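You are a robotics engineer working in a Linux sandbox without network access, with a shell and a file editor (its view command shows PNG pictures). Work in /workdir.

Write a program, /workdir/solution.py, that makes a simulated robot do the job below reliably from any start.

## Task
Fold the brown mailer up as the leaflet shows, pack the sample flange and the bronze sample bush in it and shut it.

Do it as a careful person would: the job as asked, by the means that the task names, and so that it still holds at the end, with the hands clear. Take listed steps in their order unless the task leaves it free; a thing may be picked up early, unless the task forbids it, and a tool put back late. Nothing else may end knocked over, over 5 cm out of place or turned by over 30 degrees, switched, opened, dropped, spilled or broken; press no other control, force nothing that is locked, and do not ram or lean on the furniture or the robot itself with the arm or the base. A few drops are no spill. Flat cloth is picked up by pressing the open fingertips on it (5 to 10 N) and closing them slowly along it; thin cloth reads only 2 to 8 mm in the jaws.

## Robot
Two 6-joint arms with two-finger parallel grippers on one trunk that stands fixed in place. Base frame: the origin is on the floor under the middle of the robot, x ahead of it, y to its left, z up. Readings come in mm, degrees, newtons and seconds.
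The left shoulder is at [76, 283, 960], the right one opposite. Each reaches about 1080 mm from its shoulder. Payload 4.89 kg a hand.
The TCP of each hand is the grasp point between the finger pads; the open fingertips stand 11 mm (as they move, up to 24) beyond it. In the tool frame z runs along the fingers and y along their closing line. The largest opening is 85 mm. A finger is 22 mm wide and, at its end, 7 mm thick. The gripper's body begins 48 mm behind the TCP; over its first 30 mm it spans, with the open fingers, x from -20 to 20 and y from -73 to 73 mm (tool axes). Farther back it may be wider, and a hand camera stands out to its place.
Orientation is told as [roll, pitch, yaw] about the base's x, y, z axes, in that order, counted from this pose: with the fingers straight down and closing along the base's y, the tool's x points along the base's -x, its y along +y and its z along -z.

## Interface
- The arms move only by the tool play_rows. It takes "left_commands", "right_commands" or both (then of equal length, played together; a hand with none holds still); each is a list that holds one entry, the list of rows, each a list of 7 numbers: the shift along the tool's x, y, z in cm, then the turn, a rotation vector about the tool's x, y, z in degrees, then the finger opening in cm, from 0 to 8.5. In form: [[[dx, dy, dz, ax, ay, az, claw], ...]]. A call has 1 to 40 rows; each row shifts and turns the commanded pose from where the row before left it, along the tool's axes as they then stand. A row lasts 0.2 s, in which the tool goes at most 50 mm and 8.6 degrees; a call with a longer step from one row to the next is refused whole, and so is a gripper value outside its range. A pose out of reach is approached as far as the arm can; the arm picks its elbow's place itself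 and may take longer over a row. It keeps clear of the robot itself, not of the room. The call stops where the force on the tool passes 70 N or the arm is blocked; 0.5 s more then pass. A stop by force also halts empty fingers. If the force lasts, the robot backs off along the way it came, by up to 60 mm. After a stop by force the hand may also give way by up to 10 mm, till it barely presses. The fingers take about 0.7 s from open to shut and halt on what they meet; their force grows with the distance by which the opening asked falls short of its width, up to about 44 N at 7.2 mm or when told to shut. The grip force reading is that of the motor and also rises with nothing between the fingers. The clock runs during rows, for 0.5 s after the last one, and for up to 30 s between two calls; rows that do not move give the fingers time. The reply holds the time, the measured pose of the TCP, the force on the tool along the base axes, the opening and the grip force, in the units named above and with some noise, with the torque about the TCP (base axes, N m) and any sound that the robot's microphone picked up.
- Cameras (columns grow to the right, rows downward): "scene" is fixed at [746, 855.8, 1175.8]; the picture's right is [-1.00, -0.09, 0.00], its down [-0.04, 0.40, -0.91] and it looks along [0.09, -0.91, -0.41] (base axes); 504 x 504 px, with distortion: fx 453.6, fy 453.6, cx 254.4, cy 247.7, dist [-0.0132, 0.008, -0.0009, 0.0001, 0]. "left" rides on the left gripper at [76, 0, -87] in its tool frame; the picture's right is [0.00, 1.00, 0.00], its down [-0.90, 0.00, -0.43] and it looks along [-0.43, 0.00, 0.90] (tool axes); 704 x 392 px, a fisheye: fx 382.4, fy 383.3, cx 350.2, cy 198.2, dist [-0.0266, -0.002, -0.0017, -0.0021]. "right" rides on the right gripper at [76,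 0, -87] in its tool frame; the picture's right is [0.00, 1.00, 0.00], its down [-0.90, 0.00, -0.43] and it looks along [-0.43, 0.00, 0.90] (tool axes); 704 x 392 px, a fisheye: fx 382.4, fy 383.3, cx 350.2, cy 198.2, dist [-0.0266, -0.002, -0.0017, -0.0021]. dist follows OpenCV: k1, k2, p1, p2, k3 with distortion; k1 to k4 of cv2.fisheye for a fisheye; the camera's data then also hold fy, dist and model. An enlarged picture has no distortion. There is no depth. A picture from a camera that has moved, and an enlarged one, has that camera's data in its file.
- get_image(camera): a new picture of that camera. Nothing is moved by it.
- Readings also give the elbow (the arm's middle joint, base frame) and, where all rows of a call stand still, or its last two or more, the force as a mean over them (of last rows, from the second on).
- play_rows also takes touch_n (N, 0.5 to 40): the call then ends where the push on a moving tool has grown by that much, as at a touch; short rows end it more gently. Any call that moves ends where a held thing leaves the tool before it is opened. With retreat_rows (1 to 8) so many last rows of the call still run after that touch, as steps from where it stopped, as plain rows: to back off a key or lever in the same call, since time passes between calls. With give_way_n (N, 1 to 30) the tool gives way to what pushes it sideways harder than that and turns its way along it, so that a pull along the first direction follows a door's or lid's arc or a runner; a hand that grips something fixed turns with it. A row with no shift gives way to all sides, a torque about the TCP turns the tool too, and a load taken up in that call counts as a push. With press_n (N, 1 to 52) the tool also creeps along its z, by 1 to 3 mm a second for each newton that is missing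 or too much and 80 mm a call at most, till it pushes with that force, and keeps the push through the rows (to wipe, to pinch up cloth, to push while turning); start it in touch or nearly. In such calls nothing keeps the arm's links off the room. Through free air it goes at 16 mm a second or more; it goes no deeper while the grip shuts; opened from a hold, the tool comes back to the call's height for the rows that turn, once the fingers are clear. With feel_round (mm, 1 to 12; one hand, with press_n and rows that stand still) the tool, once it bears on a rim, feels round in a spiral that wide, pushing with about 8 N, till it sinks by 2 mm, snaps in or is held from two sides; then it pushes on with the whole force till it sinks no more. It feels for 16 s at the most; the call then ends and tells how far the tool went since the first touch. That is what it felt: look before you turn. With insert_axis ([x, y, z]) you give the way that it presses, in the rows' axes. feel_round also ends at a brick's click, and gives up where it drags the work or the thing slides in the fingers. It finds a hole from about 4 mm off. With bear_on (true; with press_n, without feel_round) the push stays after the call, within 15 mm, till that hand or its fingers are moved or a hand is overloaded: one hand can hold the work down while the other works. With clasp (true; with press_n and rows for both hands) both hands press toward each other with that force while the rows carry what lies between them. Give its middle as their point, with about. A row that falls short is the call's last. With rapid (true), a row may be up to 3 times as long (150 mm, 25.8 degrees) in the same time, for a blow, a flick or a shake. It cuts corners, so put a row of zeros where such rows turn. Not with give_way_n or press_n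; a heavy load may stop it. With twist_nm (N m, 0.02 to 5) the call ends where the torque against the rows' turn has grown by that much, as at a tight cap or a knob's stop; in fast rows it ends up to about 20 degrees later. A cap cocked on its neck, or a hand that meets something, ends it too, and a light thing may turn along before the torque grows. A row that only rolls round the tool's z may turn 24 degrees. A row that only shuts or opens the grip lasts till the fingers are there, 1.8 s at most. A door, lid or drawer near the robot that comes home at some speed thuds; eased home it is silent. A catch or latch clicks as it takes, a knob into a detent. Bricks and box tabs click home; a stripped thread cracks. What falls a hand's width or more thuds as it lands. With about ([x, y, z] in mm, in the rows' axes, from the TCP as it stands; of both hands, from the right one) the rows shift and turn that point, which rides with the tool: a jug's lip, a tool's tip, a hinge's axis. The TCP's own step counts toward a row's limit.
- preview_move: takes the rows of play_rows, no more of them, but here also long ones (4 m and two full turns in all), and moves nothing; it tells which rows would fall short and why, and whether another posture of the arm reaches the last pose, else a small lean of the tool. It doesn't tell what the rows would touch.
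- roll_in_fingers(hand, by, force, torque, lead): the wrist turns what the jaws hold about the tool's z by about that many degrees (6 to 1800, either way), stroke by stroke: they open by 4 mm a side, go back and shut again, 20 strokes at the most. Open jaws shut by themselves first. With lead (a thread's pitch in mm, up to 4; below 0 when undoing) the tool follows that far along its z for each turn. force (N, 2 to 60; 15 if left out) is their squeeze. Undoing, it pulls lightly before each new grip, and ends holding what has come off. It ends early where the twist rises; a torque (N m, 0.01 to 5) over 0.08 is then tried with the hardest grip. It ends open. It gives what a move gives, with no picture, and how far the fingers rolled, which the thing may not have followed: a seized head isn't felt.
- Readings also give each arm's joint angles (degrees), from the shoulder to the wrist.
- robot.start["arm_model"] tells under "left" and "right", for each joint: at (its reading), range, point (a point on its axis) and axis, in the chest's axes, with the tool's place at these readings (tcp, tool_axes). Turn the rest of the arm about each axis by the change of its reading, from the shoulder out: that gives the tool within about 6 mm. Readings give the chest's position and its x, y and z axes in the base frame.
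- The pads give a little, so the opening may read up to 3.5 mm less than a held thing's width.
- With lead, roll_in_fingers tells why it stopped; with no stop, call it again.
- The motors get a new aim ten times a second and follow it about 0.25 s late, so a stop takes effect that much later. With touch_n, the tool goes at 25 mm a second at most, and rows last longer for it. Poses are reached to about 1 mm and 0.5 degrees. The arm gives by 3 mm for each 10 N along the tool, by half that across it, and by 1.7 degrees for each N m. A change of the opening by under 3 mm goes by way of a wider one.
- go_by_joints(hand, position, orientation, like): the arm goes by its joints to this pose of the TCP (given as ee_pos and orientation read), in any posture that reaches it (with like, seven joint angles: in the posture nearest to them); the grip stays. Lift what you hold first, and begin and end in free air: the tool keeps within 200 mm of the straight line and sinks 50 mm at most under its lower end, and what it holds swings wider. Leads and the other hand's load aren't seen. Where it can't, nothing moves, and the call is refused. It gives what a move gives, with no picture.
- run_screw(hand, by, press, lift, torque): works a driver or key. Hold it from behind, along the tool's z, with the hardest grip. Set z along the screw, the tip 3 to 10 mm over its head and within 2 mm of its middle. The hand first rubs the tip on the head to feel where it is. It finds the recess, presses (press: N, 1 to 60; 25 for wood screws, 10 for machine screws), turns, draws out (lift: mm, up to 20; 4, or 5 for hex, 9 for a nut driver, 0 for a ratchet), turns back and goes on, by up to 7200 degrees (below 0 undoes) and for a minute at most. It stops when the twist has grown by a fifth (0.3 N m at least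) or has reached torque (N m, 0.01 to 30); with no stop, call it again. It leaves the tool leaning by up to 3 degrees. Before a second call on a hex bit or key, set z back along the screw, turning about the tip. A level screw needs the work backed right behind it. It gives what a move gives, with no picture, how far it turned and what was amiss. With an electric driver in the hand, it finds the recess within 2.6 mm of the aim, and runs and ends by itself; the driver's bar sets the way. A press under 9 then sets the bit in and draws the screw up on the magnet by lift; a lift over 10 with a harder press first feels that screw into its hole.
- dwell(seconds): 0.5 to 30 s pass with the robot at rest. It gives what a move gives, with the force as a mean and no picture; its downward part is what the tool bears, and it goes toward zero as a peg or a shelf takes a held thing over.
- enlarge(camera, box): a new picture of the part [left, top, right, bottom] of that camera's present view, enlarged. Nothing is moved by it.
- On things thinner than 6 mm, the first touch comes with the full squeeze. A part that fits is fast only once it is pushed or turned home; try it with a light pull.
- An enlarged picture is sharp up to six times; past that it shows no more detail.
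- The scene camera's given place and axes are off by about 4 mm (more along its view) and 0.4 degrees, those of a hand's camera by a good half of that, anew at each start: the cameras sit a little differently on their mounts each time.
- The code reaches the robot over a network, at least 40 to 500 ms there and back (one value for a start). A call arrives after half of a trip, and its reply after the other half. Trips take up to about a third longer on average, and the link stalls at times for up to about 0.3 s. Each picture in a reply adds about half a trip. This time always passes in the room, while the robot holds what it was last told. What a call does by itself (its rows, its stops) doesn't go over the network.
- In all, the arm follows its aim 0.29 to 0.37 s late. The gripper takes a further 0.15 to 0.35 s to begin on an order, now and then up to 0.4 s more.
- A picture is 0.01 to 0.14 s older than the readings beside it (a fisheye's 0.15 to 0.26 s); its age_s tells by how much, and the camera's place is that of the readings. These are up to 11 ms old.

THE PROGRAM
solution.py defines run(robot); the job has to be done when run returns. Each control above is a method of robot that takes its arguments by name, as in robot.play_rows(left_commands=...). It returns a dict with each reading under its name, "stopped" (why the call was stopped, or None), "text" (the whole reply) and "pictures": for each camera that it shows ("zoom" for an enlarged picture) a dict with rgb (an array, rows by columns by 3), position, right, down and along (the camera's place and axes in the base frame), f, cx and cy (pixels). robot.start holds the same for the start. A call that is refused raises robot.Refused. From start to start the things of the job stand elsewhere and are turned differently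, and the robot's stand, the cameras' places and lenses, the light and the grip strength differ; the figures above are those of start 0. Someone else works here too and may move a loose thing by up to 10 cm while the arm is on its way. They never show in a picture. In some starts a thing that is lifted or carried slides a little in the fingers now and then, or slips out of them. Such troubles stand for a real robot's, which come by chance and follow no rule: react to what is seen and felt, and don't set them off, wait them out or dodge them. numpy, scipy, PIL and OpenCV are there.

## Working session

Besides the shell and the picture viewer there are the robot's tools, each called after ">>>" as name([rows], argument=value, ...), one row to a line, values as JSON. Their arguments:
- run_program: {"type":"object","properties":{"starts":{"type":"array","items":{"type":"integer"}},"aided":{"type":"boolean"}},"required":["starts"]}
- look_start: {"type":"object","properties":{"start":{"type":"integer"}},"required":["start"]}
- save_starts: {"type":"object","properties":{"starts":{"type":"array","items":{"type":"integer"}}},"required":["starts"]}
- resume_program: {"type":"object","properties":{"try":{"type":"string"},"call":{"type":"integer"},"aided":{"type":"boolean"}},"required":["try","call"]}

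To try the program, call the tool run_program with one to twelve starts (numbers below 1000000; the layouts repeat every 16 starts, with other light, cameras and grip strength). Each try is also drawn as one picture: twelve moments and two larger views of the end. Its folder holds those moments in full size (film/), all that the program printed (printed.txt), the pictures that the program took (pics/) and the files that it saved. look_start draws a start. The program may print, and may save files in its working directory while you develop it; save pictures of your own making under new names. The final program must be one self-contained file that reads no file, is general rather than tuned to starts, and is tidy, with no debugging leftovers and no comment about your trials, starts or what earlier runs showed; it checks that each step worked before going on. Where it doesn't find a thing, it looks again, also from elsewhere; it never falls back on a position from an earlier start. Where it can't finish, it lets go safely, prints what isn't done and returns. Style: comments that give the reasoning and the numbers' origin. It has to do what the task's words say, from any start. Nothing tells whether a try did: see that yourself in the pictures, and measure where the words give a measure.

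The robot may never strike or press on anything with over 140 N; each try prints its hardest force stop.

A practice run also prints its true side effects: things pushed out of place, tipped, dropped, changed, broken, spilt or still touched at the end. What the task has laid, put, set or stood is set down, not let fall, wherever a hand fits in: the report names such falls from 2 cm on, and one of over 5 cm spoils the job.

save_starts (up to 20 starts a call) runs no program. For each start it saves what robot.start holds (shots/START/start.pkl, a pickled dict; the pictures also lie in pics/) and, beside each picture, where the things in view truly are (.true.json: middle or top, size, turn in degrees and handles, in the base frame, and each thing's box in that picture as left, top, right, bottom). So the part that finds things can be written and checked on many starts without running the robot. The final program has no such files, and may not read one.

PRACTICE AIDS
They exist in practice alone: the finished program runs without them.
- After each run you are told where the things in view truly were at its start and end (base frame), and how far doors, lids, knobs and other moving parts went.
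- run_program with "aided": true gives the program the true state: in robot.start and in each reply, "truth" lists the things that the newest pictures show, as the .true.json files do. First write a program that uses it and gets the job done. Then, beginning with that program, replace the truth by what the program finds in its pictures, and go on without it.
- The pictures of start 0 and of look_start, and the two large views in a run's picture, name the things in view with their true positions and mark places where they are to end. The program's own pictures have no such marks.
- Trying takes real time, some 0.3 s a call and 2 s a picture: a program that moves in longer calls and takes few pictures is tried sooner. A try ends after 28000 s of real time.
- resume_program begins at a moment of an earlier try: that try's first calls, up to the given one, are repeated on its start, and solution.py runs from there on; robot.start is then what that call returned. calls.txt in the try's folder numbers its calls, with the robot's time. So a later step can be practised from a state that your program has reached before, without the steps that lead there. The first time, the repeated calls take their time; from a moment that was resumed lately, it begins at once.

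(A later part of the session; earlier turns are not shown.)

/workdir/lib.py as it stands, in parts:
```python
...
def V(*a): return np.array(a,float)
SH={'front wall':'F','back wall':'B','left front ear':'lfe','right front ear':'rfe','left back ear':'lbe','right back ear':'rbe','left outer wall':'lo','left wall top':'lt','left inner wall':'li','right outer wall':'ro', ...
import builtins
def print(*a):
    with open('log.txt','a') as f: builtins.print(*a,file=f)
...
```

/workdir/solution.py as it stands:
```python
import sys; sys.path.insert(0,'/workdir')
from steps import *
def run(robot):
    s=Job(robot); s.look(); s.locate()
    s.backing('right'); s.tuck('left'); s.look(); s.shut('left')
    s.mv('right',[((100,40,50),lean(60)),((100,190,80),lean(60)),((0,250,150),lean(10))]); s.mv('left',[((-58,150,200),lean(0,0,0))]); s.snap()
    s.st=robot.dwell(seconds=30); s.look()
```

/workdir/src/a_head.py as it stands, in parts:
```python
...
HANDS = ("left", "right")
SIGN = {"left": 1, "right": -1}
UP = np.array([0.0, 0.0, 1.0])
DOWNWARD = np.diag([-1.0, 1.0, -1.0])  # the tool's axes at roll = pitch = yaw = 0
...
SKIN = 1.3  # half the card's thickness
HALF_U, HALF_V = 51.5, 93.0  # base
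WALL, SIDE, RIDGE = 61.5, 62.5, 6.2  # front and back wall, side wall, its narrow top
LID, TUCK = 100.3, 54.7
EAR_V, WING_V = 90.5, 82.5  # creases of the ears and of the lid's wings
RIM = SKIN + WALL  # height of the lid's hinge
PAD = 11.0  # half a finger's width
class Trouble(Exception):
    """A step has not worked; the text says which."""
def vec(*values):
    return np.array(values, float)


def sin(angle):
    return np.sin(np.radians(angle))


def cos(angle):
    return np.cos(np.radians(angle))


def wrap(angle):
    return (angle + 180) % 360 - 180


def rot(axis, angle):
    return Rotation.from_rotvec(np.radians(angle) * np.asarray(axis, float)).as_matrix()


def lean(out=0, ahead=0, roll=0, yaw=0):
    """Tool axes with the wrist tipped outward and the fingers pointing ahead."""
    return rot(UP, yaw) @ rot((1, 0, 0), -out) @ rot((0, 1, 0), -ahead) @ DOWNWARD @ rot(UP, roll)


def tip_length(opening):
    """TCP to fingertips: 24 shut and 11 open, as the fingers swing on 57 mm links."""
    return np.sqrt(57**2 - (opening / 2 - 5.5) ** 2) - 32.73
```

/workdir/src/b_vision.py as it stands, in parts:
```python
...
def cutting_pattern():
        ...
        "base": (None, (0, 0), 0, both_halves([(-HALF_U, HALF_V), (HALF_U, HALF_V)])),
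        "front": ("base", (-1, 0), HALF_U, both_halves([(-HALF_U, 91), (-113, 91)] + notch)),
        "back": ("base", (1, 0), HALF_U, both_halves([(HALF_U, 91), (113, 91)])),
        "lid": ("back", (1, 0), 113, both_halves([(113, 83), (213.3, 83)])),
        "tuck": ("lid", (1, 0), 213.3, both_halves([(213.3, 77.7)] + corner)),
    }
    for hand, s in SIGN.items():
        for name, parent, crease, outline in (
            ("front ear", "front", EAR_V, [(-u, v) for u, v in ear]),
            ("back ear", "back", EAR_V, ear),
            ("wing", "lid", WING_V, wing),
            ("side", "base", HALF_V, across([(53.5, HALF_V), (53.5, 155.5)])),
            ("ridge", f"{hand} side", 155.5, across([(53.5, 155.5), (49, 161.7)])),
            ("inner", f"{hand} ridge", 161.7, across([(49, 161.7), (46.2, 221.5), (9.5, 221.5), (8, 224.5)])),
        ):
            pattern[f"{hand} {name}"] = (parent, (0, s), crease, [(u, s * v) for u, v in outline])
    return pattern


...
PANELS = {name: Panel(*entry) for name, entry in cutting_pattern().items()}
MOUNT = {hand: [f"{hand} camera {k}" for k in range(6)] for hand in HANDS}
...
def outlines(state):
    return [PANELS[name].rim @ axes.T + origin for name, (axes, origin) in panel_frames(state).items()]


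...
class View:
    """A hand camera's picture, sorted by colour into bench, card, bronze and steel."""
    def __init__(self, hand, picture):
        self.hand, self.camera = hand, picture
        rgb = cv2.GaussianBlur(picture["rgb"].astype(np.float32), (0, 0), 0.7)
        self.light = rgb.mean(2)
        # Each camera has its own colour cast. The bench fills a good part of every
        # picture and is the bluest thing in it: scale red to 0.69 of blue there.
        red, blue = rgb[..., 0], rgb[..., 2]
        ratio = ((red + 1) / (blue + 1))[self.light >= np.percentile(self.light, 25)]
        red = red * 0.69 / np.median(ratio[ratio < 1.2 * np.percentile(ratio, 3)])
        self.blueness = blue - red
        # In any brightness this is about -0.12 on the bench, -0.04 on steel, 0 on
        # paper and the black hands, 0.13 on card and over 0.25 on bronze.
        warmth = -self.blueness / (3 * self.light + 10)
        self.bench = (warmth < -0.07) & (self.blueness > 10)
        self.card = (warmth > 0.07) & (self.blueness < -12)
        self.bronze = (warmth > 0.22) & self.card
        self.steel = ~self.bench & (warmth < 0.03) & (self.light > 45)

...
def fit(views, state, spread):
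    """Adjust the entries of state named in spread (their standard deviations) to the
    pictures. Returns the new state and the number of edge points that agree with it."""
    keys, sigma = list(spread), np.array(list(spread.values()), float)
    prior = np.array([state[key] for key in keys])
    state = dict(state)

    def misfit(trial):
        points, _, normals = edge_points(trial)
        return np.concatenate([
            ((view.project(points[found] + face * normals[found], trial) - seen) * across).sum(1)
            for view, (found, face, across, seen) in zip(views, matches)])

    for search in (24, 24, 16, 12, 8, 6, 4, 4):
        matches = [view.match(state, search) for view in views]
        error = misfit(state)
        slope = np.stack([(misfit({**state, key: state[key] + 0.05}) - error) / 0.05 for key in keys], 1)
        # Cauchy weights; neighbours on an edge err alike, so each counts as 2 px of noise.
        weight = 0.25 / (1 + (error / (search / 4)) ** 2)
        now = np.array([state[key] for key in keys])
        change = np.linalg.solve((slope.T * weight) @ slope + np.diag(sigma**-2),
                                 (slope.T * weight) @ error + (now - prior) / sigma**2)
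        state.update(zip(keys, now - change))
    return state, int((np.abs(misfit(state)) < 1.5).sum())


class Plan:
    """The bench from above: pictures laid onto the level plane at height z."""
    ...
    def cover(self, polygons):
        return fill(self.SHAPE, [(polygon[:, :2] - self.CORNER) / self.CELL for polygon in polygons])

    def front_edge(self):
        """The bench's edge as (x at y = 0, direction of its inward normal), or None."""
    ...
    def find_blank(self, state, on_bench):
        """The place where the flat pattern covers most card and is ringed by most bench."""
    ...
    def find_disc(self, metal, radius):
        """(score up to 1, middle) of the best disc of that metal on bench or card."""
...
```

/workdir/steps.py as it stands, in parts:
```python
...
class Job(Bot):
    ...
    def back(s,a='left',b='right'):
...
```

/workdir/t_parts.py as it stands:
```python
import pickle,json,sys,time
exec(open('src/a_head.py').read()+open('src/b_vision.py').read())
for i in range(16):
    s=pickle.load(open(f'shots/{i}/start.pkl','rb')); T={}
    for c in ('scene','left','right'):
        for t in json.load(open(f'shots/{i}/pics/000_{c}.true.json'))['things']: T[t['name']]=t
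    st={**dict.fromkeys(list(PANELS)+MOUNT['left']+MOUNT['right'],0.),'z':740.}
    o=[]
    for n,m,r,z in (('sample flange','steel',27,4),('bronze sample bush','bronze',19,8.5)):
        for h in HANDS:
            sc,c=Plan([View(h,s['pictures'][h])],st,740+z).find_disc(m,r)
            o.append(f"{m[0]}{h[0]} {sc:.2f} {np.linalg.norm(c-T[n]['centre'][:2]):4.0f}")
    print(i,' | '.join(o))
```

```bash
cd /workdir && sed -i 's/self.bronze = (warmth > 0.22) & self.card/self.bronze = (warmth > 0.19) \& self.card/' src/b_vision.py && python3 t_parts.py | head -6 && cat > src/c_arms.py <<'E'
# ---------------------------------------------------------------- moving


class Arms:
    """Plays straight moves between poses (TCP, tool axes, opening) as rows."""

    ROW_TIME, MOST_ROWS = 0.2, 40

    def __init__(self, robot):
        self.robot, self.reply = robot, robot.start
        self.aim = {hand: (*self.pose(hand), np.clip(self.opening(hand), 0, 85)) for hand in HANDS}
        self.clicks = 0

    def pose(self, hand):
        turn = Rotation.from_euler("xyz", self.reply[f"{hand}_orientation"], degrees=True)
        return vec(*self.reply[f"{hand}_ee_pos"]), turn.as_matrix() @ DOWNWARD

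    def opening(self, hand):
        return self.reply[f"{hand}_opening"]

    def force(self, hand):
        return vec(*self.reply[f"{hand}_contact_force"])

    def tip(self, hand):
        position, axes = self.pose(hand)
        return position + axes[:, 2] * tip_length(min(self.opening(hand), 85))

    def take_reading_as_aim(self, hand):
        self.aim[hand] = (*self.pose(hand), self.aim[hand][2])

    def subdivide(self, paths, speed):
        """One pose a row; the hands reach their waypoints together, turning 35 deg/s at most."""
        poses = {hand: [self.aim[hand]] for hand in paths}
        for goals in zip(*paths.values()):
            legs = [(poses[hand][-1], goal, Rotation.from_matrix(poses[hand][-1][1].T @ goal[1]).as_rotvec())
                    for hand, goal in zip(paths, goals)]
            seconds = max(max(np.linalg.norm(goal[0] - start[0]) / speed, np.degrees(np.linalg.norm(turn)) / 35)
                          for start, goal, turn in legs)
            shares = np.linspace(0, 1, int(seconds / self.ROW_TIME) + 2)[1:]
            for hand, (start, goal, turn) in zip(paths, legs):
                poses[hand] += [(start[0] + k * (goal[0] - start[0]),
                                 start[1] @ Rotation.from_rotvec(k * turn).as_matrix(),
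                                 start[2] + k * (goal[2] - start[2])) for k in shares]
        return {hand: path[1:] for hand, path in poses.items()}

    def row(self, hand, pose):
        position, axes, _ = self.aim[hand]
        self.aim[hand] = pose
        turn = np.degrees(Rotation.from_matrix(axes.T @ pose[1]).as_rotvec())
        return [round(float(x), 5) for x in (*(axes.T @ (pose[0] - position) / 10), *turn, pose[2] / 10)]

    def move(self, paths, speed=150, rest=0, **options):
        """Play hand -> waypoints, then rest for so many rows. Returns why it stopped early, if so."""
        for hand in paths:
            # Rows are relative. An unloaded arm doesn't give, so its reading is the best start.
            if np.linalg.norm(self.force(hand)) < 2.5:
                self.take_reading_as_aim(hand)
        poses = {hand: path + path[-1:] * rest for hand, path in self.subdivide(paths, speed).items()}
        while any(poses.values()):
            rows = {f"{hand}_commands": [[self.row(hand, pose) for pose in path[:self.MOST_ROWS]]]
                    for hand, path in poses.items()}
            self.reply = self.robot.play_rows(**rows, **options)
            text, stop, played = self.reply["text"], self.reply["stopped"], self.MOST_ROWS
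            self.clicks += bool(re.search("heard:.*click", text))
            if stop or "press_n" in options or "out of reach" in text:
                for hand in paths:
                    self.take_reading_as_aim(hand)
            if stop and "held thing left" in stop:
                # Also said when fingers lift off card; a carried part is checked by the opening.
                row = re.search(r"row (\d+)", stop)
                played = int(row.group(1)) if row else played
            elif stop and "touch_n" in options:
                return stop
            elif stop:
                raise Trouble(f"a move was cut short ({stop})")
            poses = {hand: path[played:] for hand, path in poses.items()}
        return None

    def shift(self, hands, by, **options):
        """Move in a straight line from where the hands are."""
        return self.move({hand: [(self.aim[hand][0] + by, *self.aim[hand][1:])] for hand in hands}, **options)

    def fingers(self, hand, opening):
        """Open or shut on the spot; five rows cover the gripper's delay and travel."""
        self.move({hand: [(*self.aim[hand][:2], opening)]}, rest=5)

    def press_down(self, hand, force, rest=5, **options):
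        downward = [float(x) for x in self.aim[hand][1].T @ -UP]
        self.move({hand: [self.aim[hand]]}, rest=rest, press_n=force, insert_axis=downward, **options)


E
cat > src/d_job.py <<'E'
# ---------------------------------------------------------------- the job

BENCH_HEIGHT = 740.0  # this workplace's nominal figure; a fingertip measures the real one
LOOSE = {"x": 8, "y": 8, "turn": 4}  # how far the mailer may creep during one step
STANDING = {"front": 8, "back": 8, "lid": 3}  # how well the lean of raised panels is known


class Part:
    """A round sample: its metal, radius, the height of its widest ring, its width in the jaws."""

    def __init__(self, name, metal, radius, waist, width, grip_height):
        self.name, self.metal, self.radius, self.waist = name, metal, radius, waist
        self.width, self.grip_height = width, grip_height
        self.xy = None


class Job:
    def __init__(self, robot):
        self.robot, self.arms = robot, Arms(robot)
        self.state = dict.fromkeys([*PANELS, *MOUNT["left"], *MOUNT["right"], "x", "y", "turn"], 0.0)
        self.state["z"] = BENCH_HEIGHT
        self.edge_x = self.edge_turn = self.plan = None
        # The flange is taken by its hub, above its 8 mm plate.
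        self.parts = [Part("flange", "steel", 27, 4, 27, 10.5), Part("bush", "bronze", 19, 8.5, 38, 6)]

    # ---- places and poses

    def on_bench(self, depth, along):
        """The point that lies so far behind the bench's edge and so far to the left."""
        return vec(self.edge_x, 0, self.state["z"]) + rot(UP, self.edge_turn) @ vec(depth, along, 0)

    def depth(self, point):
        """How far behind the bench's edge points lie."""
        return (point[..., :2] - (self.edge_x, 0)) @ vec(cos(self.edge_turn), sin(self.edge_turn))

    def at(self, hand, point, state=None):
        state = state or self.state
        return (vec(state["x"], state["y"], state["z"])
                + rot(UP, state["turn"]) @ (vec(*point) * (1, SIGN[hand], 1)))

    def pose(self, hand, point, axes, opening=0, corner=(0, 0, 0), state=None):
        """The pose that brings a corner of the fingertips (tool axes) to a point of the mailer."""
        state, mirror = state or self.state, np.diag([1, SIGN[hand], 1])
        centre = vec(*point) - axes @ (vec(*corner) + UP * tip_length(opening))
        return self.at(hand, centre, state), rot(UP, state["turn"]) @ mirror @ axes @ mirror, opening

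    def go(self, hand, *waypoints, **options):
        return self.arms.move({hand: [self.pose(hand, *waypoint) for waypoint in waypoints]}, **options)

    def stand_by(self, hand):
        self.go(hand, ((-20, 240, 190), lean(15, 8)))

    # ---- looking

    def view(self, hand):
        return View(hand, self.robot.get_image(camera=hand)["pictures"][hand])

    def overview(self, reach, side, ahead):
        """A picture from each hand, 37 cm above the bench."""
        self.arms.move({hand: [(vec(reach, SIGN[hand] * side, self.state["z"] + 370), lean(0, ahead), 0)]
                        for hand in HANDS}, speed=200, rest=2)
        return [self.view(hand) for hand in HANDS]

    def survey(self):
        """Find the bench's edge, the blank and the parts, adding viewpoints until all are seen."""
        views = []
        for viewpoint in ((640, 200, 10), (700, 380, 20), (600, 330, 0), (740, 160, 25)):
            views += self.overview(*viewpoint)
            self.plan = Plan(views, self.state, self.state["z"])
            edge = self.plan.front_edge()
            if edge is None:
                continue
            self.edge_x, self.edge_turn = edge
            rough = self.plan.find_blank(self.state, self.depth(self.plan.xy) > 0)
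            self.state, agreeing = fit(views, rough, LOOSE)
            if agreeing > 150 and all([self.spot(part, views) for part in self.parts]):
                return
        raise Trouble("the bench, the flat mailer and the two parts were not all found")

    def spot(self, part, views):
        """Note where the part lies, if one of the pictures shows it."""
        height = self.state["z"] + part.waist
        score, xy = max((Plan([view], self.state, height).find_disc(part.metal, part.radius) for view in views),
                        key=lambda found: found[0])
        if score > 0.5:
            part.xy = xy
        return score > 0.5

    def calibrate(self):
        """Measure how the hand cameras sit: the flat blank serves as the target."""
        views = []
        for hand, other in (HANDS, HANDS[::-1]):
            self.stand_by(other)
            for viewpoint in (((60, 50, 300), lean(0, 0, yaw=45)), ((60, 90, 300), lean(0, 0, yaw=-50)),
                              ((0, 140, 190), lean(15, 5))):
                self.go(hand, viewpoint, rest=2)
                views.append(self.view(hand))
        mounts = {key: sigma for hand in HANDS for key, sigma in zip(MOUNT[hand], (2.5,) * 3 + (0.25,) * 3)}
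        self.state, agreeing = fit(views, self.state, {**LOOSE, **mounts})
        edge = Plan(views, self.state, self.state["z"]).front_edge()
        if agreeing < 400 or edge is None:
            raise Trouble("the flat mailer was lost from sight")
        self.edge_x, self.edge_turn = edge

    def peek(self, hand, **creases):
        """Look at the mailer from this hand's side and bring its state up to date."""
        self.go(hand, ((0, 140, 190), lean(15, 5)), rest=2)
        view = self.view(hand)
        self.state, agreeing = fit([view], self.state, {**LOOSE, **creases})
        return view

    # ---- the parts

    def over(self, part, xy, height, ahead, opening):
        """The pose that holds the part with its foot this high above the bench."""
        axes = lean(0, ahead, yaw=self.edge_turn)
        tips = vec(*xy[:2], self.state["z"] + height + part.grip_height + PAD * sin(ahead))
        # Tipped fingers are set on ahead, so that the pads' middle crosses the part's axis.
        return tips - axes[:, 2] * tip_length(part.width), axes, opening

    def holds(self, hand, part):
        return self.arms.opening(hand) > part.width - 5

    def pick(self, hand, part):
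        # A vertical hand reaches 926 from the arm's base axis, and the wrist is 266 behind the tips.
        short = np.linalg.norm(part.xy - (60, 420 * SIGN[hand])) - 880
        ahead = np.degrees(np.arcsin(np.clip(short / 266, sin(10), sin(35))))
        self.arms.move({hand: [self.over(part, part.xy, 90, ahead, 85)]}, rest=2)
        self.spot(part, [self.view(hand)])
        self.arms.move({hand: [self.over(part, part.xy, height, ahead, part.width + 25) for height in (40, 0)]}, speed=100)
        self.arms.fingers(hand, 0)
        return ahead

    def put(self, hand, part, xy, floor, ahead):
        self.arms.move({hand: [self.over(part, xy, floor + 8, ahead, 0)]}, speed=100, rest=1)
        self.arms.move({hand: [self.over(part, xy, floor - 4, ahead, 0)]}, speed=12, touch_n=3)
        self.arms.fingers(hand, part.width + 8)

    def clear_work_area(self, strokes):
        """Set aside a part that the blank would sweep or the hands would meet."""
        busy = self.plan.cover([line for start, end in strokes for k in np.linspace(0, 1, 12)
                                for line in outlines(between(start, end, k))])
        busy |= self.plan.cover([np.array([self.on_bench(*corner) for corner in
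                                           ((0, -250), (330, -250), (330, 250), (0, 250))])])
        clearance = cv2.distanceTransform(1 - busy, cv2.DIST_L2, 5) * Plan.CELL
        for part in self.parts:
            distance = np.linalg.norm(self.plan.xy - part.xy, axis=2)
            if clearance.flat[distance.argmin()] > part.radius + 20:
                continue
            free = ((self.plan.bench > 0.5) | (distance < part.radius + 25)).astype(np.uint8)
            room = cv2.distanceTransform(free, cv2.DIST_L2, 5) * Plan.CELL
            good = (clearance > part.radius + 45) & (room > 65) & (np.abs(self.depth(self.plan.xy) - 160) < 60)
            spot = self.plan.xy[good][distance[good].argmin()]
            hand = "left" if part.xy[1] > 0 else "right"
            ahead = self.pick(hand, part)
            self.arms.move({hand: [self.over(part, xy, 12, ahead, 0) for xy in (part.xy, spot)]}, speed=100)
            self.put(hand, part, spot, 0, ahead)
            part.xy = spot
            self.arms.shift([hand], UP * 120)

    def pack(self, part):
        hand = "left" if part.xy[1] > self.state["y"] else "right"
        ahead = self.pick(hand, part)
        beside, place = self.at(hand, (-10, 190, 0)), self.at(hand, (-2, 31, 0))
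        self.arms.move({hand: [self.over(part, xy, height, ahead, 0) for xy, height in
                               ((part.xy, 15), (beside, 15), (beside, 78), (place, 78))]})
        self.put(hand, part, place, 2 * SKIN, ahead)
        self.arms.move({hand: [self.over(part, xy, 90, ahead, part.width + 8) for xy in (place, beside)]})
        self.stand_by(hand)

    # ---- bringing the blank to the edge

    def placed(self, depth, along=0):
        x, y, _ = self.on_bench(depth, along)
        return {**self.state, "x": x, "y": y, "turn": self.edge_turn}

    def plan_strokes(self):
        """(start, end) of drags that turn the blank by 45 degrees at most, as the arms allow."""
        left_to_turn = wrap(self.state["turn"] - self.edge_turn)
        count = int(abs(left_to_turn) / 45) + 1
        # While it is being turned it stays 110 behind the edge, where it cannot tip off.
        stations = [{**self.placed(110), "turn": self.edge_turn + left_to_turn * k / count}
                    for k in range(count - 1, 0, -1)]
        stations = [self.state, *stations, self.placed(48)]
        return list(zip(stations, stations[1:]))

    def drag(self, goal, contact, force=6):
        """Slide the blank under two fingertips, which end at contact (ahead, aside) of its middle."""
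        start = self.state
        square = {**goal, "turn": self.edge_turn}

        def poses(hand, shares, height):
            grip = rot(UP, self.edge_turn - goal["turn"]) @ vec(contact[0], SIGN[hand] * contact[1], height)
            axes = self.pose(hand, (0, 0, 0), lean(15, 8), state=square)[1]
            return [(self.at("left", grip, between(start, goal, k)) - axes[:, 2] * tip_length(0), axes, 0)
                    for k in shares]

        self.arms.move({hand: poses(hand, [0], 70) + poses(hand, [0], 7) for hand in HANDS})
        # Five still rows build up the push. The card follows about 80 % of the way.
        shares = [0] * 5 + list(np.linspace(0, 1 / 0.85, 9))
        self.arms.move({hand: poses(hand, shares, 7) for hand in HANDS}, speed=60, rest=1, press_n=force)
        self.arms.shift(HANDS, UP * 70)

    def bring_to_edge(self):
        for _ in range(9):
            self.survey()
            strokes = self.plan_strokes()
            goal = strokes[0][1]
            if len(strokes) == 1 and near(self.state, goal):
                return
            self.clear_work_area(strokes)
            # Whichever way it is turned, there is card within 100 of the blank's middle.
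            self.drag(goal, (20, 135) if len(strokes) == 1 else (0, 88))
        raise Trouble("the flat mailer could not be brought to the bench's edge")

    # ---- front and back wall

    def raise_back_wall(self):
        def under_lid(angle):
            stand_off = SKIN + PAD * sin(angle) + 12 * max(0, cos(angle)) + 6 * max(0, -cos(angle))
            u, z = swing(188, angle, stand_off)
            return (HALF_U + u, 56, z), lean(62), 85, (0, 42.5, 0)

        def behind_wall(angle, radius, out, ahead, v=40):
            u, z = swing(radius, angle)
            return (HALF_U + u, v, z), lean(out, ahead), 85, (PAD, 48.5, 0)

        presser, spatula = (lean(0, 62), 85, (PAD, 0, 0)), (lean(62), 85, (0, 42.5, 0))
        self.arms.move({"left": [self.pose("left", point, *presser) for point in ((-92, 30, 50), (-92, 30, 10))],
                        "right": [self.pose("right", point, *spatula) for point in ((236, 150, 70), (236, 105, 30))]})
        self.go("left", ((-90, 30, -13), *presser), speed=25)
        self.go("right", ((236, 100, 16), *spatula), ((236, 56, 16), *spatula), speed=80)
        hold = 18 - self.depth(self.at("left", (0, 0, 0)))
        self.go("left", *[(point, *presser) for point in ((-90, 30, 15), (hold, 30, 14), (hold, 30, 5))], speed=50)
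        self.arms.press_down("left", 30, bear_on=True)
        self.go("right", *map(under_lid, np.linspace(10, 130, 16)))
        self.go("right", behind_wall(130, 150, 50, -10, 50), behind_wall(130, 100, 40, -15),
                behind_wall(130, 48, 30, -15), speed=100)
        self.go("right", *[behind_wall(angle, 48, 30, -15) for angle in (138, 146, 153, 160)], speed=25, rest=25)
        self.go("right", behind_wall(130, 48, 35, -15), behind_wall(105, 48, 50, -20), behind_wall(85, 48, 60, -20),
                behind_wall(65, 55, 60, -20, 60), behind_wall(60, 70, 60, -20, 170), speed=100)
        self.go("right", ((0, 220, 130), lean(20, 6), 85))
        self.arms.shift(["left"], UP * 50)
        self.state.update({"back": 84, "left back ear": -10, "right back ear": -10})
        self.go("left", ((-60, 120, 120), lean(10, 30)))

    def hold_down(self, hand):
        """Pin the base and the flat side flap with the two open fingertips."""
        self.go(hand, *[(point, lean(0, 8), 85) for point in ((-5, 170, 95), (-5, 105, 90), (0, 105, 30), (19, 105, 6))])
        self.arms.press_down(hand, 32, bear_on=True)

    def raise_front_wall(self):
        def under_wall(angle, gap=0):
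            radius, pad = (WALL, 15) if angle < 35 else (46.5, 0)
            u, z = swing(radius, angle, SKIN + gap)
            return (-HALF_U - u, 30, z), lean(0, np.clip(177 - angle, 35, 55)), 0, (-PAD, 0, -pad)

        self.go("left", ((-140, 30, 30), lean(0, 55)), ((-135, 30, -20), lean(0, 55)), under_wall(0, 5))
        self.go("left", *map(under_wall, np.linspace(0, 160, 24)), speed=50, rest=25)
        self.go("left", *map(under_wall, np.linspace(160, 75, 8)), ((-100, 60, 70), lean(0, 50)))
        self.state.update({"front": 85, "left front ear": -12, "right front ear": -12})

    # ---- ears and sides

    def fold_ear(self, hand, wall):
        end = 1 if wall == "back" else -1

        def behind_ear(angle):
            axes = lean(50, yaw=-12 * max(angle, 0) / 150 if wall == "back" else 0)
            if angle < 0:
                point = (end * (52 + SKIN - 50 * sin(angle)), EAR_V + 32, 20)
            else:
                v, u = swing(32, angle)
                point = (end * (52 + SKIN - u), EAR_V + v, 20)
            return point, axes, 0, (end * PAD * np.clip((90 - angle) / 15, -1, 1), -6, 0)

        def free(u, v, z):
            return (end * u, v, z), lean(50)

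        self.go(hand, free(105, 175, 110), free(105, 165, 45), free(108, 150, 22), behind_ear(-60))
        self.go(hand, *map(behind_ear, np.linspace(-60, 165, 20)), speed=60, rest=20)
        self.go(hand, *map(behind_ear, np.linspace(153, 94, 6)), free(15, 115, 22), free(15, 150, 50), speed=100)
        self.go(hand, free(105, 150, 50), free(105, 75, 50))
        self.go(hand, (*free(51, 75, 50), 0, (end * PAD, 0, 0)), speed=60, rest=1)
        self.go(hand, free(85, 75, 50), free(85, 175, 60))
        self.state.update({wall: 86, f"{hand} {wall} ear": 92})

    def roll_side(self, hand):
        def outside(side, ridge, radius, gap=0):
            """(v, z) on the inner wall's outer face."""
            return vec(*swing(SIDE, side, 0)) + swing(radius + RIDGE, side + ridge, SKIN + gap) + (HALF_V, -SKIN)

        overhang = -18 - self.depth(self.at(hand, (0, 215, 0)))
        lower = (45, (0, 22.5, 0))
        self.go(hand, *[((overhang, v, z), lean(45, 10), *lower) for v, z in ((240, 50), (232, 5), (222, -12), (203, -26))])
        path = [((np.interp(side, (20, 70), (overhang, -15)), *outside(side, ridge, radius, gap)),
                 lean(out, np.interp(side, (20, 70), (10, 4))), *lower)
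                for side, ridge, radius, gap, out in (
                    (5, 0, 41, 16, 45), (15, 0, 40, 11, 45), (30, 0, 37, 6, 45), (45, 0, 33, 0, 45),
                    (60, 0, 28, 0, 40), (75, 0, 26, 0, 30), (92, 0, 26, 0, 20),
                    (93, 20, 26, 0, 15), (93, 40, 26, 0, 15), (93, 60, 26, 0, 15), (92, 80, 26, 0, 15))]
        self.go(hand, *path[:7], speed=70)
        self.go(hand, *path[7:], speed=40)
        self.go(hand, ((-15, 80, 110), lean(15, 4), *lower), ((-15, 150, 140), lean(20, 4), *lower))
        upper, upright = (36, (0, -21, 0)), lean(0, 4)
        self.go(hand, ((-8, 195, 135), lean(35, 4), *upper), ((-8, 185, 75), lean(35, 4), *upper))
        self.go(hand, *[((-8, *outside(side, ridge, 28, gap)), lean(out, 4), *upper) for side, ridge, gap, out in (
            (50, 45, 5, 25), (60, 50, 4, 20), (72, 55, 3, 12), (85, 60, 2, 5), (91, 70, 1, 0), (91, 88, 0, 0))], speed=50)
        self.go(hand, ((-8, 78, 55), upright, 36), ((-8, 78, 24), upright, 36), speed=40)
        self.go(hand, *[((-8, 95 - gap / 2, 24), upright, gap) for gap in (32, 26, 20, 14)], rest=3)
        self.go(hand, ((-8, 90, 24), upright, 8), ((-8, 90, 24), upright, 0), rest=5)
        self.arms.fingers(hand, 40)
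        self.go(hand, ((-8, 90, 80), upright, 40), ((-5, 89, 80), upright, 0), rest=3)
        self.go(hand, ((-5, 89, 69), upright, 0))
        self.arms.press_down(hand, 20, rest=20)
        self.arms.shift([hand], UP * 20)
        self.state.update({f"{hand} {name}": 90 for name in ("side", "ridge", "inner", "front ear", "back ear")})

    def grip_side(self, hand, u=-8, ahead=4, z=35):
        self.go(hand, ((u - 45 * sin(ahead), 90, z + 45), lean(0, ahead), 30), rest=1)
        self.go(hand, ((u, 90, z), lean(0, ahead), 30), speed=80)
        self.arms.fingers(hand, 4)

    def release_side(self, hand):
        self.arms.fingers(hand, 30)
        self.arms.shift([hand], -60 * self.arms.aim[hand][1][:, 2])

    def carry_box(self, hand, goal):
        """Slide the box by its gripped side wall, 2 mm clear of the bench."""
        position, axes = self.arms.pose(hand)
        turn = rot(UP, goal["turn"] - self.state["turn"])
        target = self.at(hand, (0, 0, 0), goal) + turn @ (position - self.at(hand, (0, 0, 0)))
        self.arms.move({hand: [(position + 2 * UP, axes, 4), (target + 2 * UP, turn @ axes, 4), (target, turn @ axes, 4)]},
                       speed=80)
        self.state = goal

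    def build_side(self, hand):
        self.peek(hand, **STANDING)
        for wall in ("front", "back"):
            self.fold_ear(hand, wall)
        self.peek(hand, **STANDING)
        self.roll_side(hand)

    # ---- the lid

    def fold_wing(self, hand):
        def behind_wing(angle):
            # The lid gives way to the push: first forward, then back.
            crease = np.interp(angle, (-50, 0, 60, 120), (60, 50, 50, 66))
            v, u = swing(38, angle)
            point = (crease + SKIN - u, WING_V + (v if angle > 0 else 38), 116)
            return point, lean(58, yaw=10 * max(angle, 0) / 150), 0, (PAD * np.clip((90 - angle) / 15, -1, 1), -6, 0)

        self.go(hand, ((0, 175, 110), lean(58)), ((100, 165, 116), lean(58)), behind_wing(-50))
        self.go(hand, *map(behind_wing, np.linspace(-50, 162, 20)), speed=60, rest=20)
        self.go(hand, *map(behind_wing, np.linspace(152, 86, 7)), ((15, 130, 116), lean(58)),
                ((0, 170, 130), lean(40)), speed=100)
        self.state.update({"back": 85, f"{hand} wing": 93})

    def back_up_box(self, hand):
        """Stand a finger behind the back wall, so that shutting cannot push the box away."""
        finger = lean(60, yaw=-10), 0, (PAD, 0, 0)
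        self.go(hand, ((110, 190, 70), *finger), ((85, 25, 50), *finger), ((53, 25, 50), *finger), speed=120)

    def fold_tuck(self, hand):
        def across(ahead):
            return lean(0, ahead, -90)

        self.go(hand, ((-30, 150, 240), lean(0, 10, -30), 55), ((48, 0, 238), across(8), 55), ((52, 0, 177), across(8), 55))
        self.go(hand, ((52, 0, 175), across(8), 5), rest=4)
        self.go(hand, *[((np.interp(angle, (8, 25), (54, 48)) - 12 * sin(angle), 0, 163 + 12 * cos(angle)), across(angle), 5)
                        for angle in np.linspace(8, 82, 14)], rest=5)
        self.go(hand, ((38, 0, 170), across(68), 42), ((30, 0, 178), across(55), 48), ((-10, 0, 212), across(50), 48),
                ((25, 0, 228), across(10), 42))

    def lower_lid(self, hand):
        def straddle(lid, tuck):
            """The front finger on the tuck, 32 below the crease, and the rear one on the lid."""
            rise, droop = 90 - lid, lid + tuck - 90
            crease = vec(HALF_U - LID * cos(rise), -10, RIM + LID * sin(rise))
            point = crease + 32 * vec(-cos(droop), 0, -sin(droop)) + SKIN * vec(-sin(droop), 0, cos(droop))
            span = (crease - point) @ vec(sin(rise), 0, cos(rise)) + SKIN
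            ahead = max(3, np.degrees(np.arcsin(span / 42)) - rise)
            return point, lean(0, ahead, -90), 42, (0, 21, 0)

        self.go(hand, *[straddle(*angles) for angles in ((3, 25), (3, 42), (12, 50), (20, 68), (28, 82))], speed=60)
        self.go(hand, *[straddle(*angles) for angles in ((35, 95), (40, 110), (45, 121))], speed=40)
        self.go(hand, *[straddle(*angles) for angles in ((51, 121), (57, 121))], speed=40)
        self.go(hand, *[straddle(*angles) for angles in ((62, 121), (67, 119))], speed=40)
        self.go(hand, ((4, -10, 82), lean(0, 8, -90), 52, (0, -26, 0)), ((4, -10, 76), lean(0, 0, -90), 66, (0, -33, 0)),
                ((4, -10, 62), lean(0, -5, -90), 72, (0, -36, 0)), speed=20, rest=10)
        self.arms.shift([hand], UP * 35, speed=50)

    def press_home(self, hand):
        finger = lean(0, 15, -90)
        self.go(hand, ((-85, -30, 95), finger), ((-80, -30, 50), finger), rest=2)
        self.go(hand, ((-57, -30, 50), finger), speed=25, rest=10)
        self.go(hand, ((-75, -30, 50), finger), ((-70, -10, 90), finger), ((-42, 0, 90), lean(0, 0, -90)), ((-42, 0, 72), lean(0, 0, -90)))
        self.arms.press_down(hand, 8, rest=20)
        self.arms.shift([hand], UP * 50)

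    def do(self):
        self.bring_to_edge()
        self.calibrate()
        self.raise_back_wall()
        self.hold_down("right")
        self.peek("left", back=8, lid=3)
        self.raise_front_wall()
        self.peek("left", **STANDING)
        self.arms.shift(["right"], UP * 90 + vec(-20, 0, 0))
        self.drag(self.placed(20), (12, 185))
        self.peek("left", **STANDING)
        self.hold_down("right")
        self.build_side("left")
        self.grip_side("left")
        self.arms.shift(["right"], UP * 90 + vec(-20, 0, 0))
        self.stand_by("right")
        self.carry_box("left", self.placed(20))
        self.build_side("right")
        self.stand_by("right")
        self.carry_box("left", self.placed(85, 20))
        self.state.update(front=89, back=89)
        self.release_side("left")
        self.peek("left", **STANDING)
        self.stand_by("left")
        for part in self.parts:
            self.pack(part)
        self.peek("right", **STANDING)
        self.grip_side("right")
        self.fold_wing("left")
        self.peek("left", **STANDING)
        self.grip_side("left", -22, 20, 42)
        self.release_side("right")
        self.fold_wing("right")
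        self.peek("right", **STANDING)
        self.back_up_box("right")
        self.release_side("left")
        self.peek("left", **STANDING)
        self.fold_tuck("left")
        self.lower_lid("left")
        self.press_home("left")
        self.state.update(lid=88, tuck=90, back=90)
        self.peek("left", lid=10)
        self.go("right", ((100, 40, 50), lean(60)), ((100, 190, 80), lean(60)))
        self.stand_by("left")
        self.peek("right", lid=10)
        self.stand_by("right")


def swing(radius, angle, stand_off=SKIN):
    """(outward, height) of a point under a flap, this far from a crease that lies on the bench."""
    return radius * cos(angle) + stand_off * sin(angle), SKIN + radius * sin(angle) - stand_off * cos(angle)


def between(start, end, share):
    return {**start, "x": start["x"] + share * (end["x"] - start["x"]),
            "y": start["y"] + share * (end["y"] - start["y"]),
            "turn": start["turn"] + share * wrap(end["turn"] - start["turn"])}


def near(state, goal):
    return (abs(state["x"] - goal["x"]) < 4 and abs(state["y"] - goal["y"]) < 20
            and abs(wrap(state["turn"] - goal["turn"])) < 2)


def run(robot):
    Job(robot).do()
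E
cat > src/devtail.py <<'E'


# ======== DEV ========
import pickle, traceback, inspect, builtins
SH={'front wall':'front','back wall':'back','lid':'lid','tuck flap':'tuck'}
for h in HANDS: SH.update({f'{h} front ear':f'{h} front ear',f'{h} back ear':f'{h} back ear',f'{h} outer wall':f'{h} side',f'{h} wall top':f'{h} ridge',f'{h} inner wall':f'{h} inner',f'{h} lid wing':f'{h} wing'})
AB=lambda n: {'front':'F','back':'B','lid':'lid','tuck':'tk'}.get(n) or ''.join(w[0] for w in n.split())
def log(*a):
    with open('log.txt','a') as f: builtins.print(*a,file=f)
fm=lambda a,d=0: ','.join(f'{x:.{d}f}' for x in a).replace('-0,','0,')
class Spy:
    def __init__(s,r): s.r=r; s.n=0; s.T={}; s.was={}; s.now={}; s.note(r.start); s.job=None; s.recs=[]
    def note(s,rep):
        s.now={}
        for t in rep.get('truth') or []:
            n=t['name']
            if n=='brown mailer': s.now.update(x=t['centre'][0],y=t['centre'][1],turn=wrap(t['yaw']+90),tilt=t['tilt'])
            elif n[13:] in SH: s.now[SH[n[13:]]]=t['now']
            elif 'sample' in n: s.now[n.split()[-1]]=tuple(t['centre'])+(t['tilt'],)
        s.T.update(s.now)
    def changes(s):
        o=[]
        for k,v in s.now.items():
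            if isinstance(v,tuple):
                if k not in s.was or max(abs(np.subtract(v,s.was[k])))>2: o.append(f'{k}={fm(v)}'); s.was[k]=v
            elif abs(v-s.was.get(k,0))>=1.9: o.append(f"{k if k in ('x','y','turn','tilt') else AB(k)}={v:.0f}"); s.was[k]=v
        return ' '.join(o)
    def __getattr__(s,name):
        f=getattr(s.r,name)
        if name not in ('play_rows','get_image','dwell','enlarge'): return f
        def call(**kw):
            rep=f(**kw); s.n+=1; s.note(rep)
            fr=[x for x in inspect.stack(0)[1:] if x.function not in ('move','go','shift','view','fingers','press_down','<listcomp>','peek','overview')][0]
            tag=f'{s.n} {fr.function}:{fr.lineno}'
            if name=='get_image':
                s.recs.append(dict(n=s.n,tag=fr.function,hand=kw['camera'],truth=dict(s.T),state=dict(s.job.state),edge=(s.job.edge_x,s.job.edge_turn)))
                pickle.dump(s.recs,open('recs.pkl','wb'))
                c=s.changes()
                if c: log(tag,'pic',c)
            elif name!='enlarge':
                extra=[l[:150] for l in rep['text'].split('\n') if not l.startswith(('t:','left_','right_','chest','truth','stopped','hardest','stops so')) and 'joints allow' not in l]
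                o=[]
                for h in HANDS:
                    if h+'_commands' in kw:
                        e=vec(*rep[h+'_ee_pos'])-s.job.arms.aim[h][0]; F=vec(*rep[h+'_contact_force']); op=rep[h+'_opening']
                        t=(f' e{fm(e)}' if max(abs(e))>3.5 else '')+(f' F{fm(F,1)}' if np.linalg.norm(F)>1.5 else '')+(f' o{op:.1f}' if abs(op-s.job.arms.aim[h][2])>2 else '')
                        if t: o.append(h[0].upper()+t)
                c=s.changes()
                if o or c or extra or rep['stopped']: log(tag,f"t{rep['t']:.0f}",*o,c,(rep['stopped'] or '')[11:62],*extra)
            return rep
        return call
_fit=fit
def fit(views,state,spread):
    st,n=_fit(views,state,spread); T=SPY.T
    log(f'  {SPY.n} fit n={n}',fm([st['x'],st['y'],st['turn']],1),*(f'{AB(k)}={st[k]:.0f}' for k in spread if k in PANELS),
        *(['ERR',fm([wrap(st[k]-T[k]) for k in spread if k in T],1)] if 'x' in T else []))
    if MOUNT['left'][0] in spread: log('  mount',*(fm([st[k] for k in MOUNT[h]],1) for h in HANDS))
    if TRUST and 'x' in T: st.update({k:T[k] for k in spread if k in T and abs(wrap(T[k]-st[k]))>(2 if k in LOOSE else 4)})
    return st,n
_init=Job.__init__
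def _i(self,robot): robot.job=self; _init(self,robot)
Job.__init__=_i
_run=run
TRUST=False
def run(robot):
    global SPY
    SPY=Spy(robot)
    try: dev(SPY)
    except Exception: log(traceback.format_exc())
def dev(robot): _run(robot)
E
cat > B <<'E'
#!/bin/bash
# ./B final | ./B [extra.py]
cd /workdir
if [ "$1" = final ]; then cat src/[a-d]_*.py > solution.py; else cat src/[a-d]_*.py src/devtail.py $1 > solution.py; fi
python3 -c "import ast;ast.parse(open('solution.py').read())" && wc -l solution.py
E
chmod +x B; echo "TRUST=True" > x.py; ./B x.py
```

```text
0 sl 0.34    4 | sr 0.99    3 | bl 0.66    4 | br 0.37    4
1 sl 0.99   11 | sr 0.99    1 | bl 0.65    6 | br 0.22    6
2 sl 0.48   12 | sr 1.00    4 | bl 0.52    4 | br 0.49    8
3 sl 0.90   15 | sr 1.00    3 | bl 0.73    3 | br 0.00  377
4 sl 0.99    6 | sr 0.99    1 | bl 0.70    2 | br 0.54    4
5 sl 0.99    3 | sr 1.00    4 | bl 0.71    3 | br 0.53    7
952 solution.py
```

>>> run_program(starts=[0], aided=true)

```text
start 0: the program ran to its end; ended at 391 s after 166 calls; force stops 1, the hardest at 70 N; side effects: pk bush is still touched; pk box front is still touched; picture: runs/024_start0/film.png
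truly, at the start (base frame, mm): brown mailer middle [767.0, 139.0, 741.0], turned -97.0 degrees; sample flange middle [848.0, -255.0, 748.0], turned 97.0 degrees; brown mailer inside top [771.0, 139.0, 743.0], turned -97.0 degrees; bronze sample bush middle [903.0, 279.0, 748.0], turned 99.0 degrees; brown mailer left front ear middle [700.0, 260.0, 741.0], turned to -0.0 degrees (shut 90.0, open 0.0); brown mailer right inner wall middle [745.0, -50.0, 741.0], turned to -0.0 degrees (shut 90.0, open 0.0); brown mailer left inner wall middle [789.0, 329.0, 741.0], turned to -0.0 degrees (shut 90.0, open 0.0); brown mailer left wall top middle [785.0, 296.0, 741.0], turned to -0.0 degrees (shut 90.0, open 0.0); brown mailer left outer wall middle [781.0, 263.0, 741.0], turned to -0.0 degrees (shut 90.0, open 0.0); brown mailer right front ear middle [674.0, 37.0, 741.0], turned to -0.0 degrees (shut 90.0, open 0.0); brown mailer right wall top middle [748.0, -17.0, 741.0], turned to -0.0 degrees (shut 90.0, open 0.0); brown mailer right outer wall middle [752.0, 16.0, 741.0], turned to -0.0 degrees (shut 90.0, open 0.0); brown mailer front wall middle [685.0, 149.0, 741.0], turned to 0.0 degrees (shut 90.0, open 0.0); brown mailer left back ear middle [860.0, 242.0, 741.0], turned to 0.0 degrees (shut 90.0, open 0.0); brown mailer right back ear middle [834.0, 18.0, 741.0], turned to 0.0 degrees (shut 90.0, open 0.0); brown mailer back wall middle [848.0, 130.0, 741.0], turned to -0.0 degrees (shut 90.0, open 0.0)
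truly, at the end (base frame, mm): brown mailer middle [669.0, 14.0, 793.0], turned -18.0 degrees; sample flange middle [663.0, -44.0, 748.0], turned 86.0 degrees; brown mailer inside top [670.0, 16.0, 789.0], turned -18.0 degrees; bronze sample bush middle [685.0, 97.0, 804.0], turned 96.0 degrees; brown mailer front wall middle [678.0, 44.0, 844.0], turned to 91.3 degrees (shut 90.0, open 0.0); brown mailer lid middle [703.0, 119.0, 742.0], turned to -0.3 degrees (shut 90.0, open 0.0); brown mailer left front ear middle [592.0, 69.0, 821.0], turned to 89.0 degrees (shut 90.0, open 0.0); brown mailer back wall middle [678.0, 43.0, 742.0], turned to 91.3 degrees (shut 90.0, open 0.0); brown mailer right wall top middle [774.0, 45.0, 793.0], turned to 94.4 degrees (shut 90.0, open 0.0); brown mailer left inner wall middle [587.0, 115.0, 791.0], turned to 73.4 degrees (shut 90.0, open 0.0); brown mailer right inner wall middle [761.0, 18.0, 793.0], turned to 84.9 degrees (shut 90.0, open 0.0); brown mailer right outer wall middle [768.0, 16.0, 793.0], turned to 89.6 degrees (shut 90.0, open 0.0); brown mailer left back ear middle [592.0, 68.0, 764.0], turned to 88.4 degrees (shut 90.0, open 0.0); brown mailer right back ear middle [764.0, 14.0, 765.0], turned to 89.5 degrees (shut 90.0, open 0.0); brown mailer left outer wall middle [569.0, 71.0, 792.0], turned to 51.3 degrees (shut 90.0, open 0.0); brown mailer tuck flap middle [726.0, 192.0, 743.0], turned to 1.3 degrees (shut 90.0, open 0.0)
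truly, parts that move: brown mailer left front ear turns from 90 (shut) to 0 (open) degrees: -0 at the start, -28.2 to 161.7 on the way, 89 at the end; brown mailer right inner wall turns from 90 (shut) to 0 (open) degrees: -0 at the start, -0 to 109.8 on the way, 84.9 at the end; brown mailer left inner wall turns from 90 (shut) to 0 (open) degrees: -0 at the start, -0 to 134.4 on the way, 73.4 at the end; brown mailer left wall top turns from 90 (shut) to 0 (open) degrees: -0 at the start, -0.1 to 92.8 on the way, 18 at the end; brown mailer left outer wall turns from 90 (shut) to 0 (open) degrees: -0 at the start, -0 to 90.5 on the way, 51.3 at the end; brown mailer right front ear turns from 90 (shut) to 0 (open) degrees: -0 at the start, -28.2 to 160.5 on the way, 89.5 at the end; brown mailer right wall top turns from 90 (shut) to 0 (open) degrees: -0 at the start, -0.2 to 98.9 on the way, 94.4 at the end; brown mailer right outer wall turns from 90 (shut) to 0 (open) degrees: -0 at the start, -0.1 to 90.5 on the way, 89.6 at the end
```

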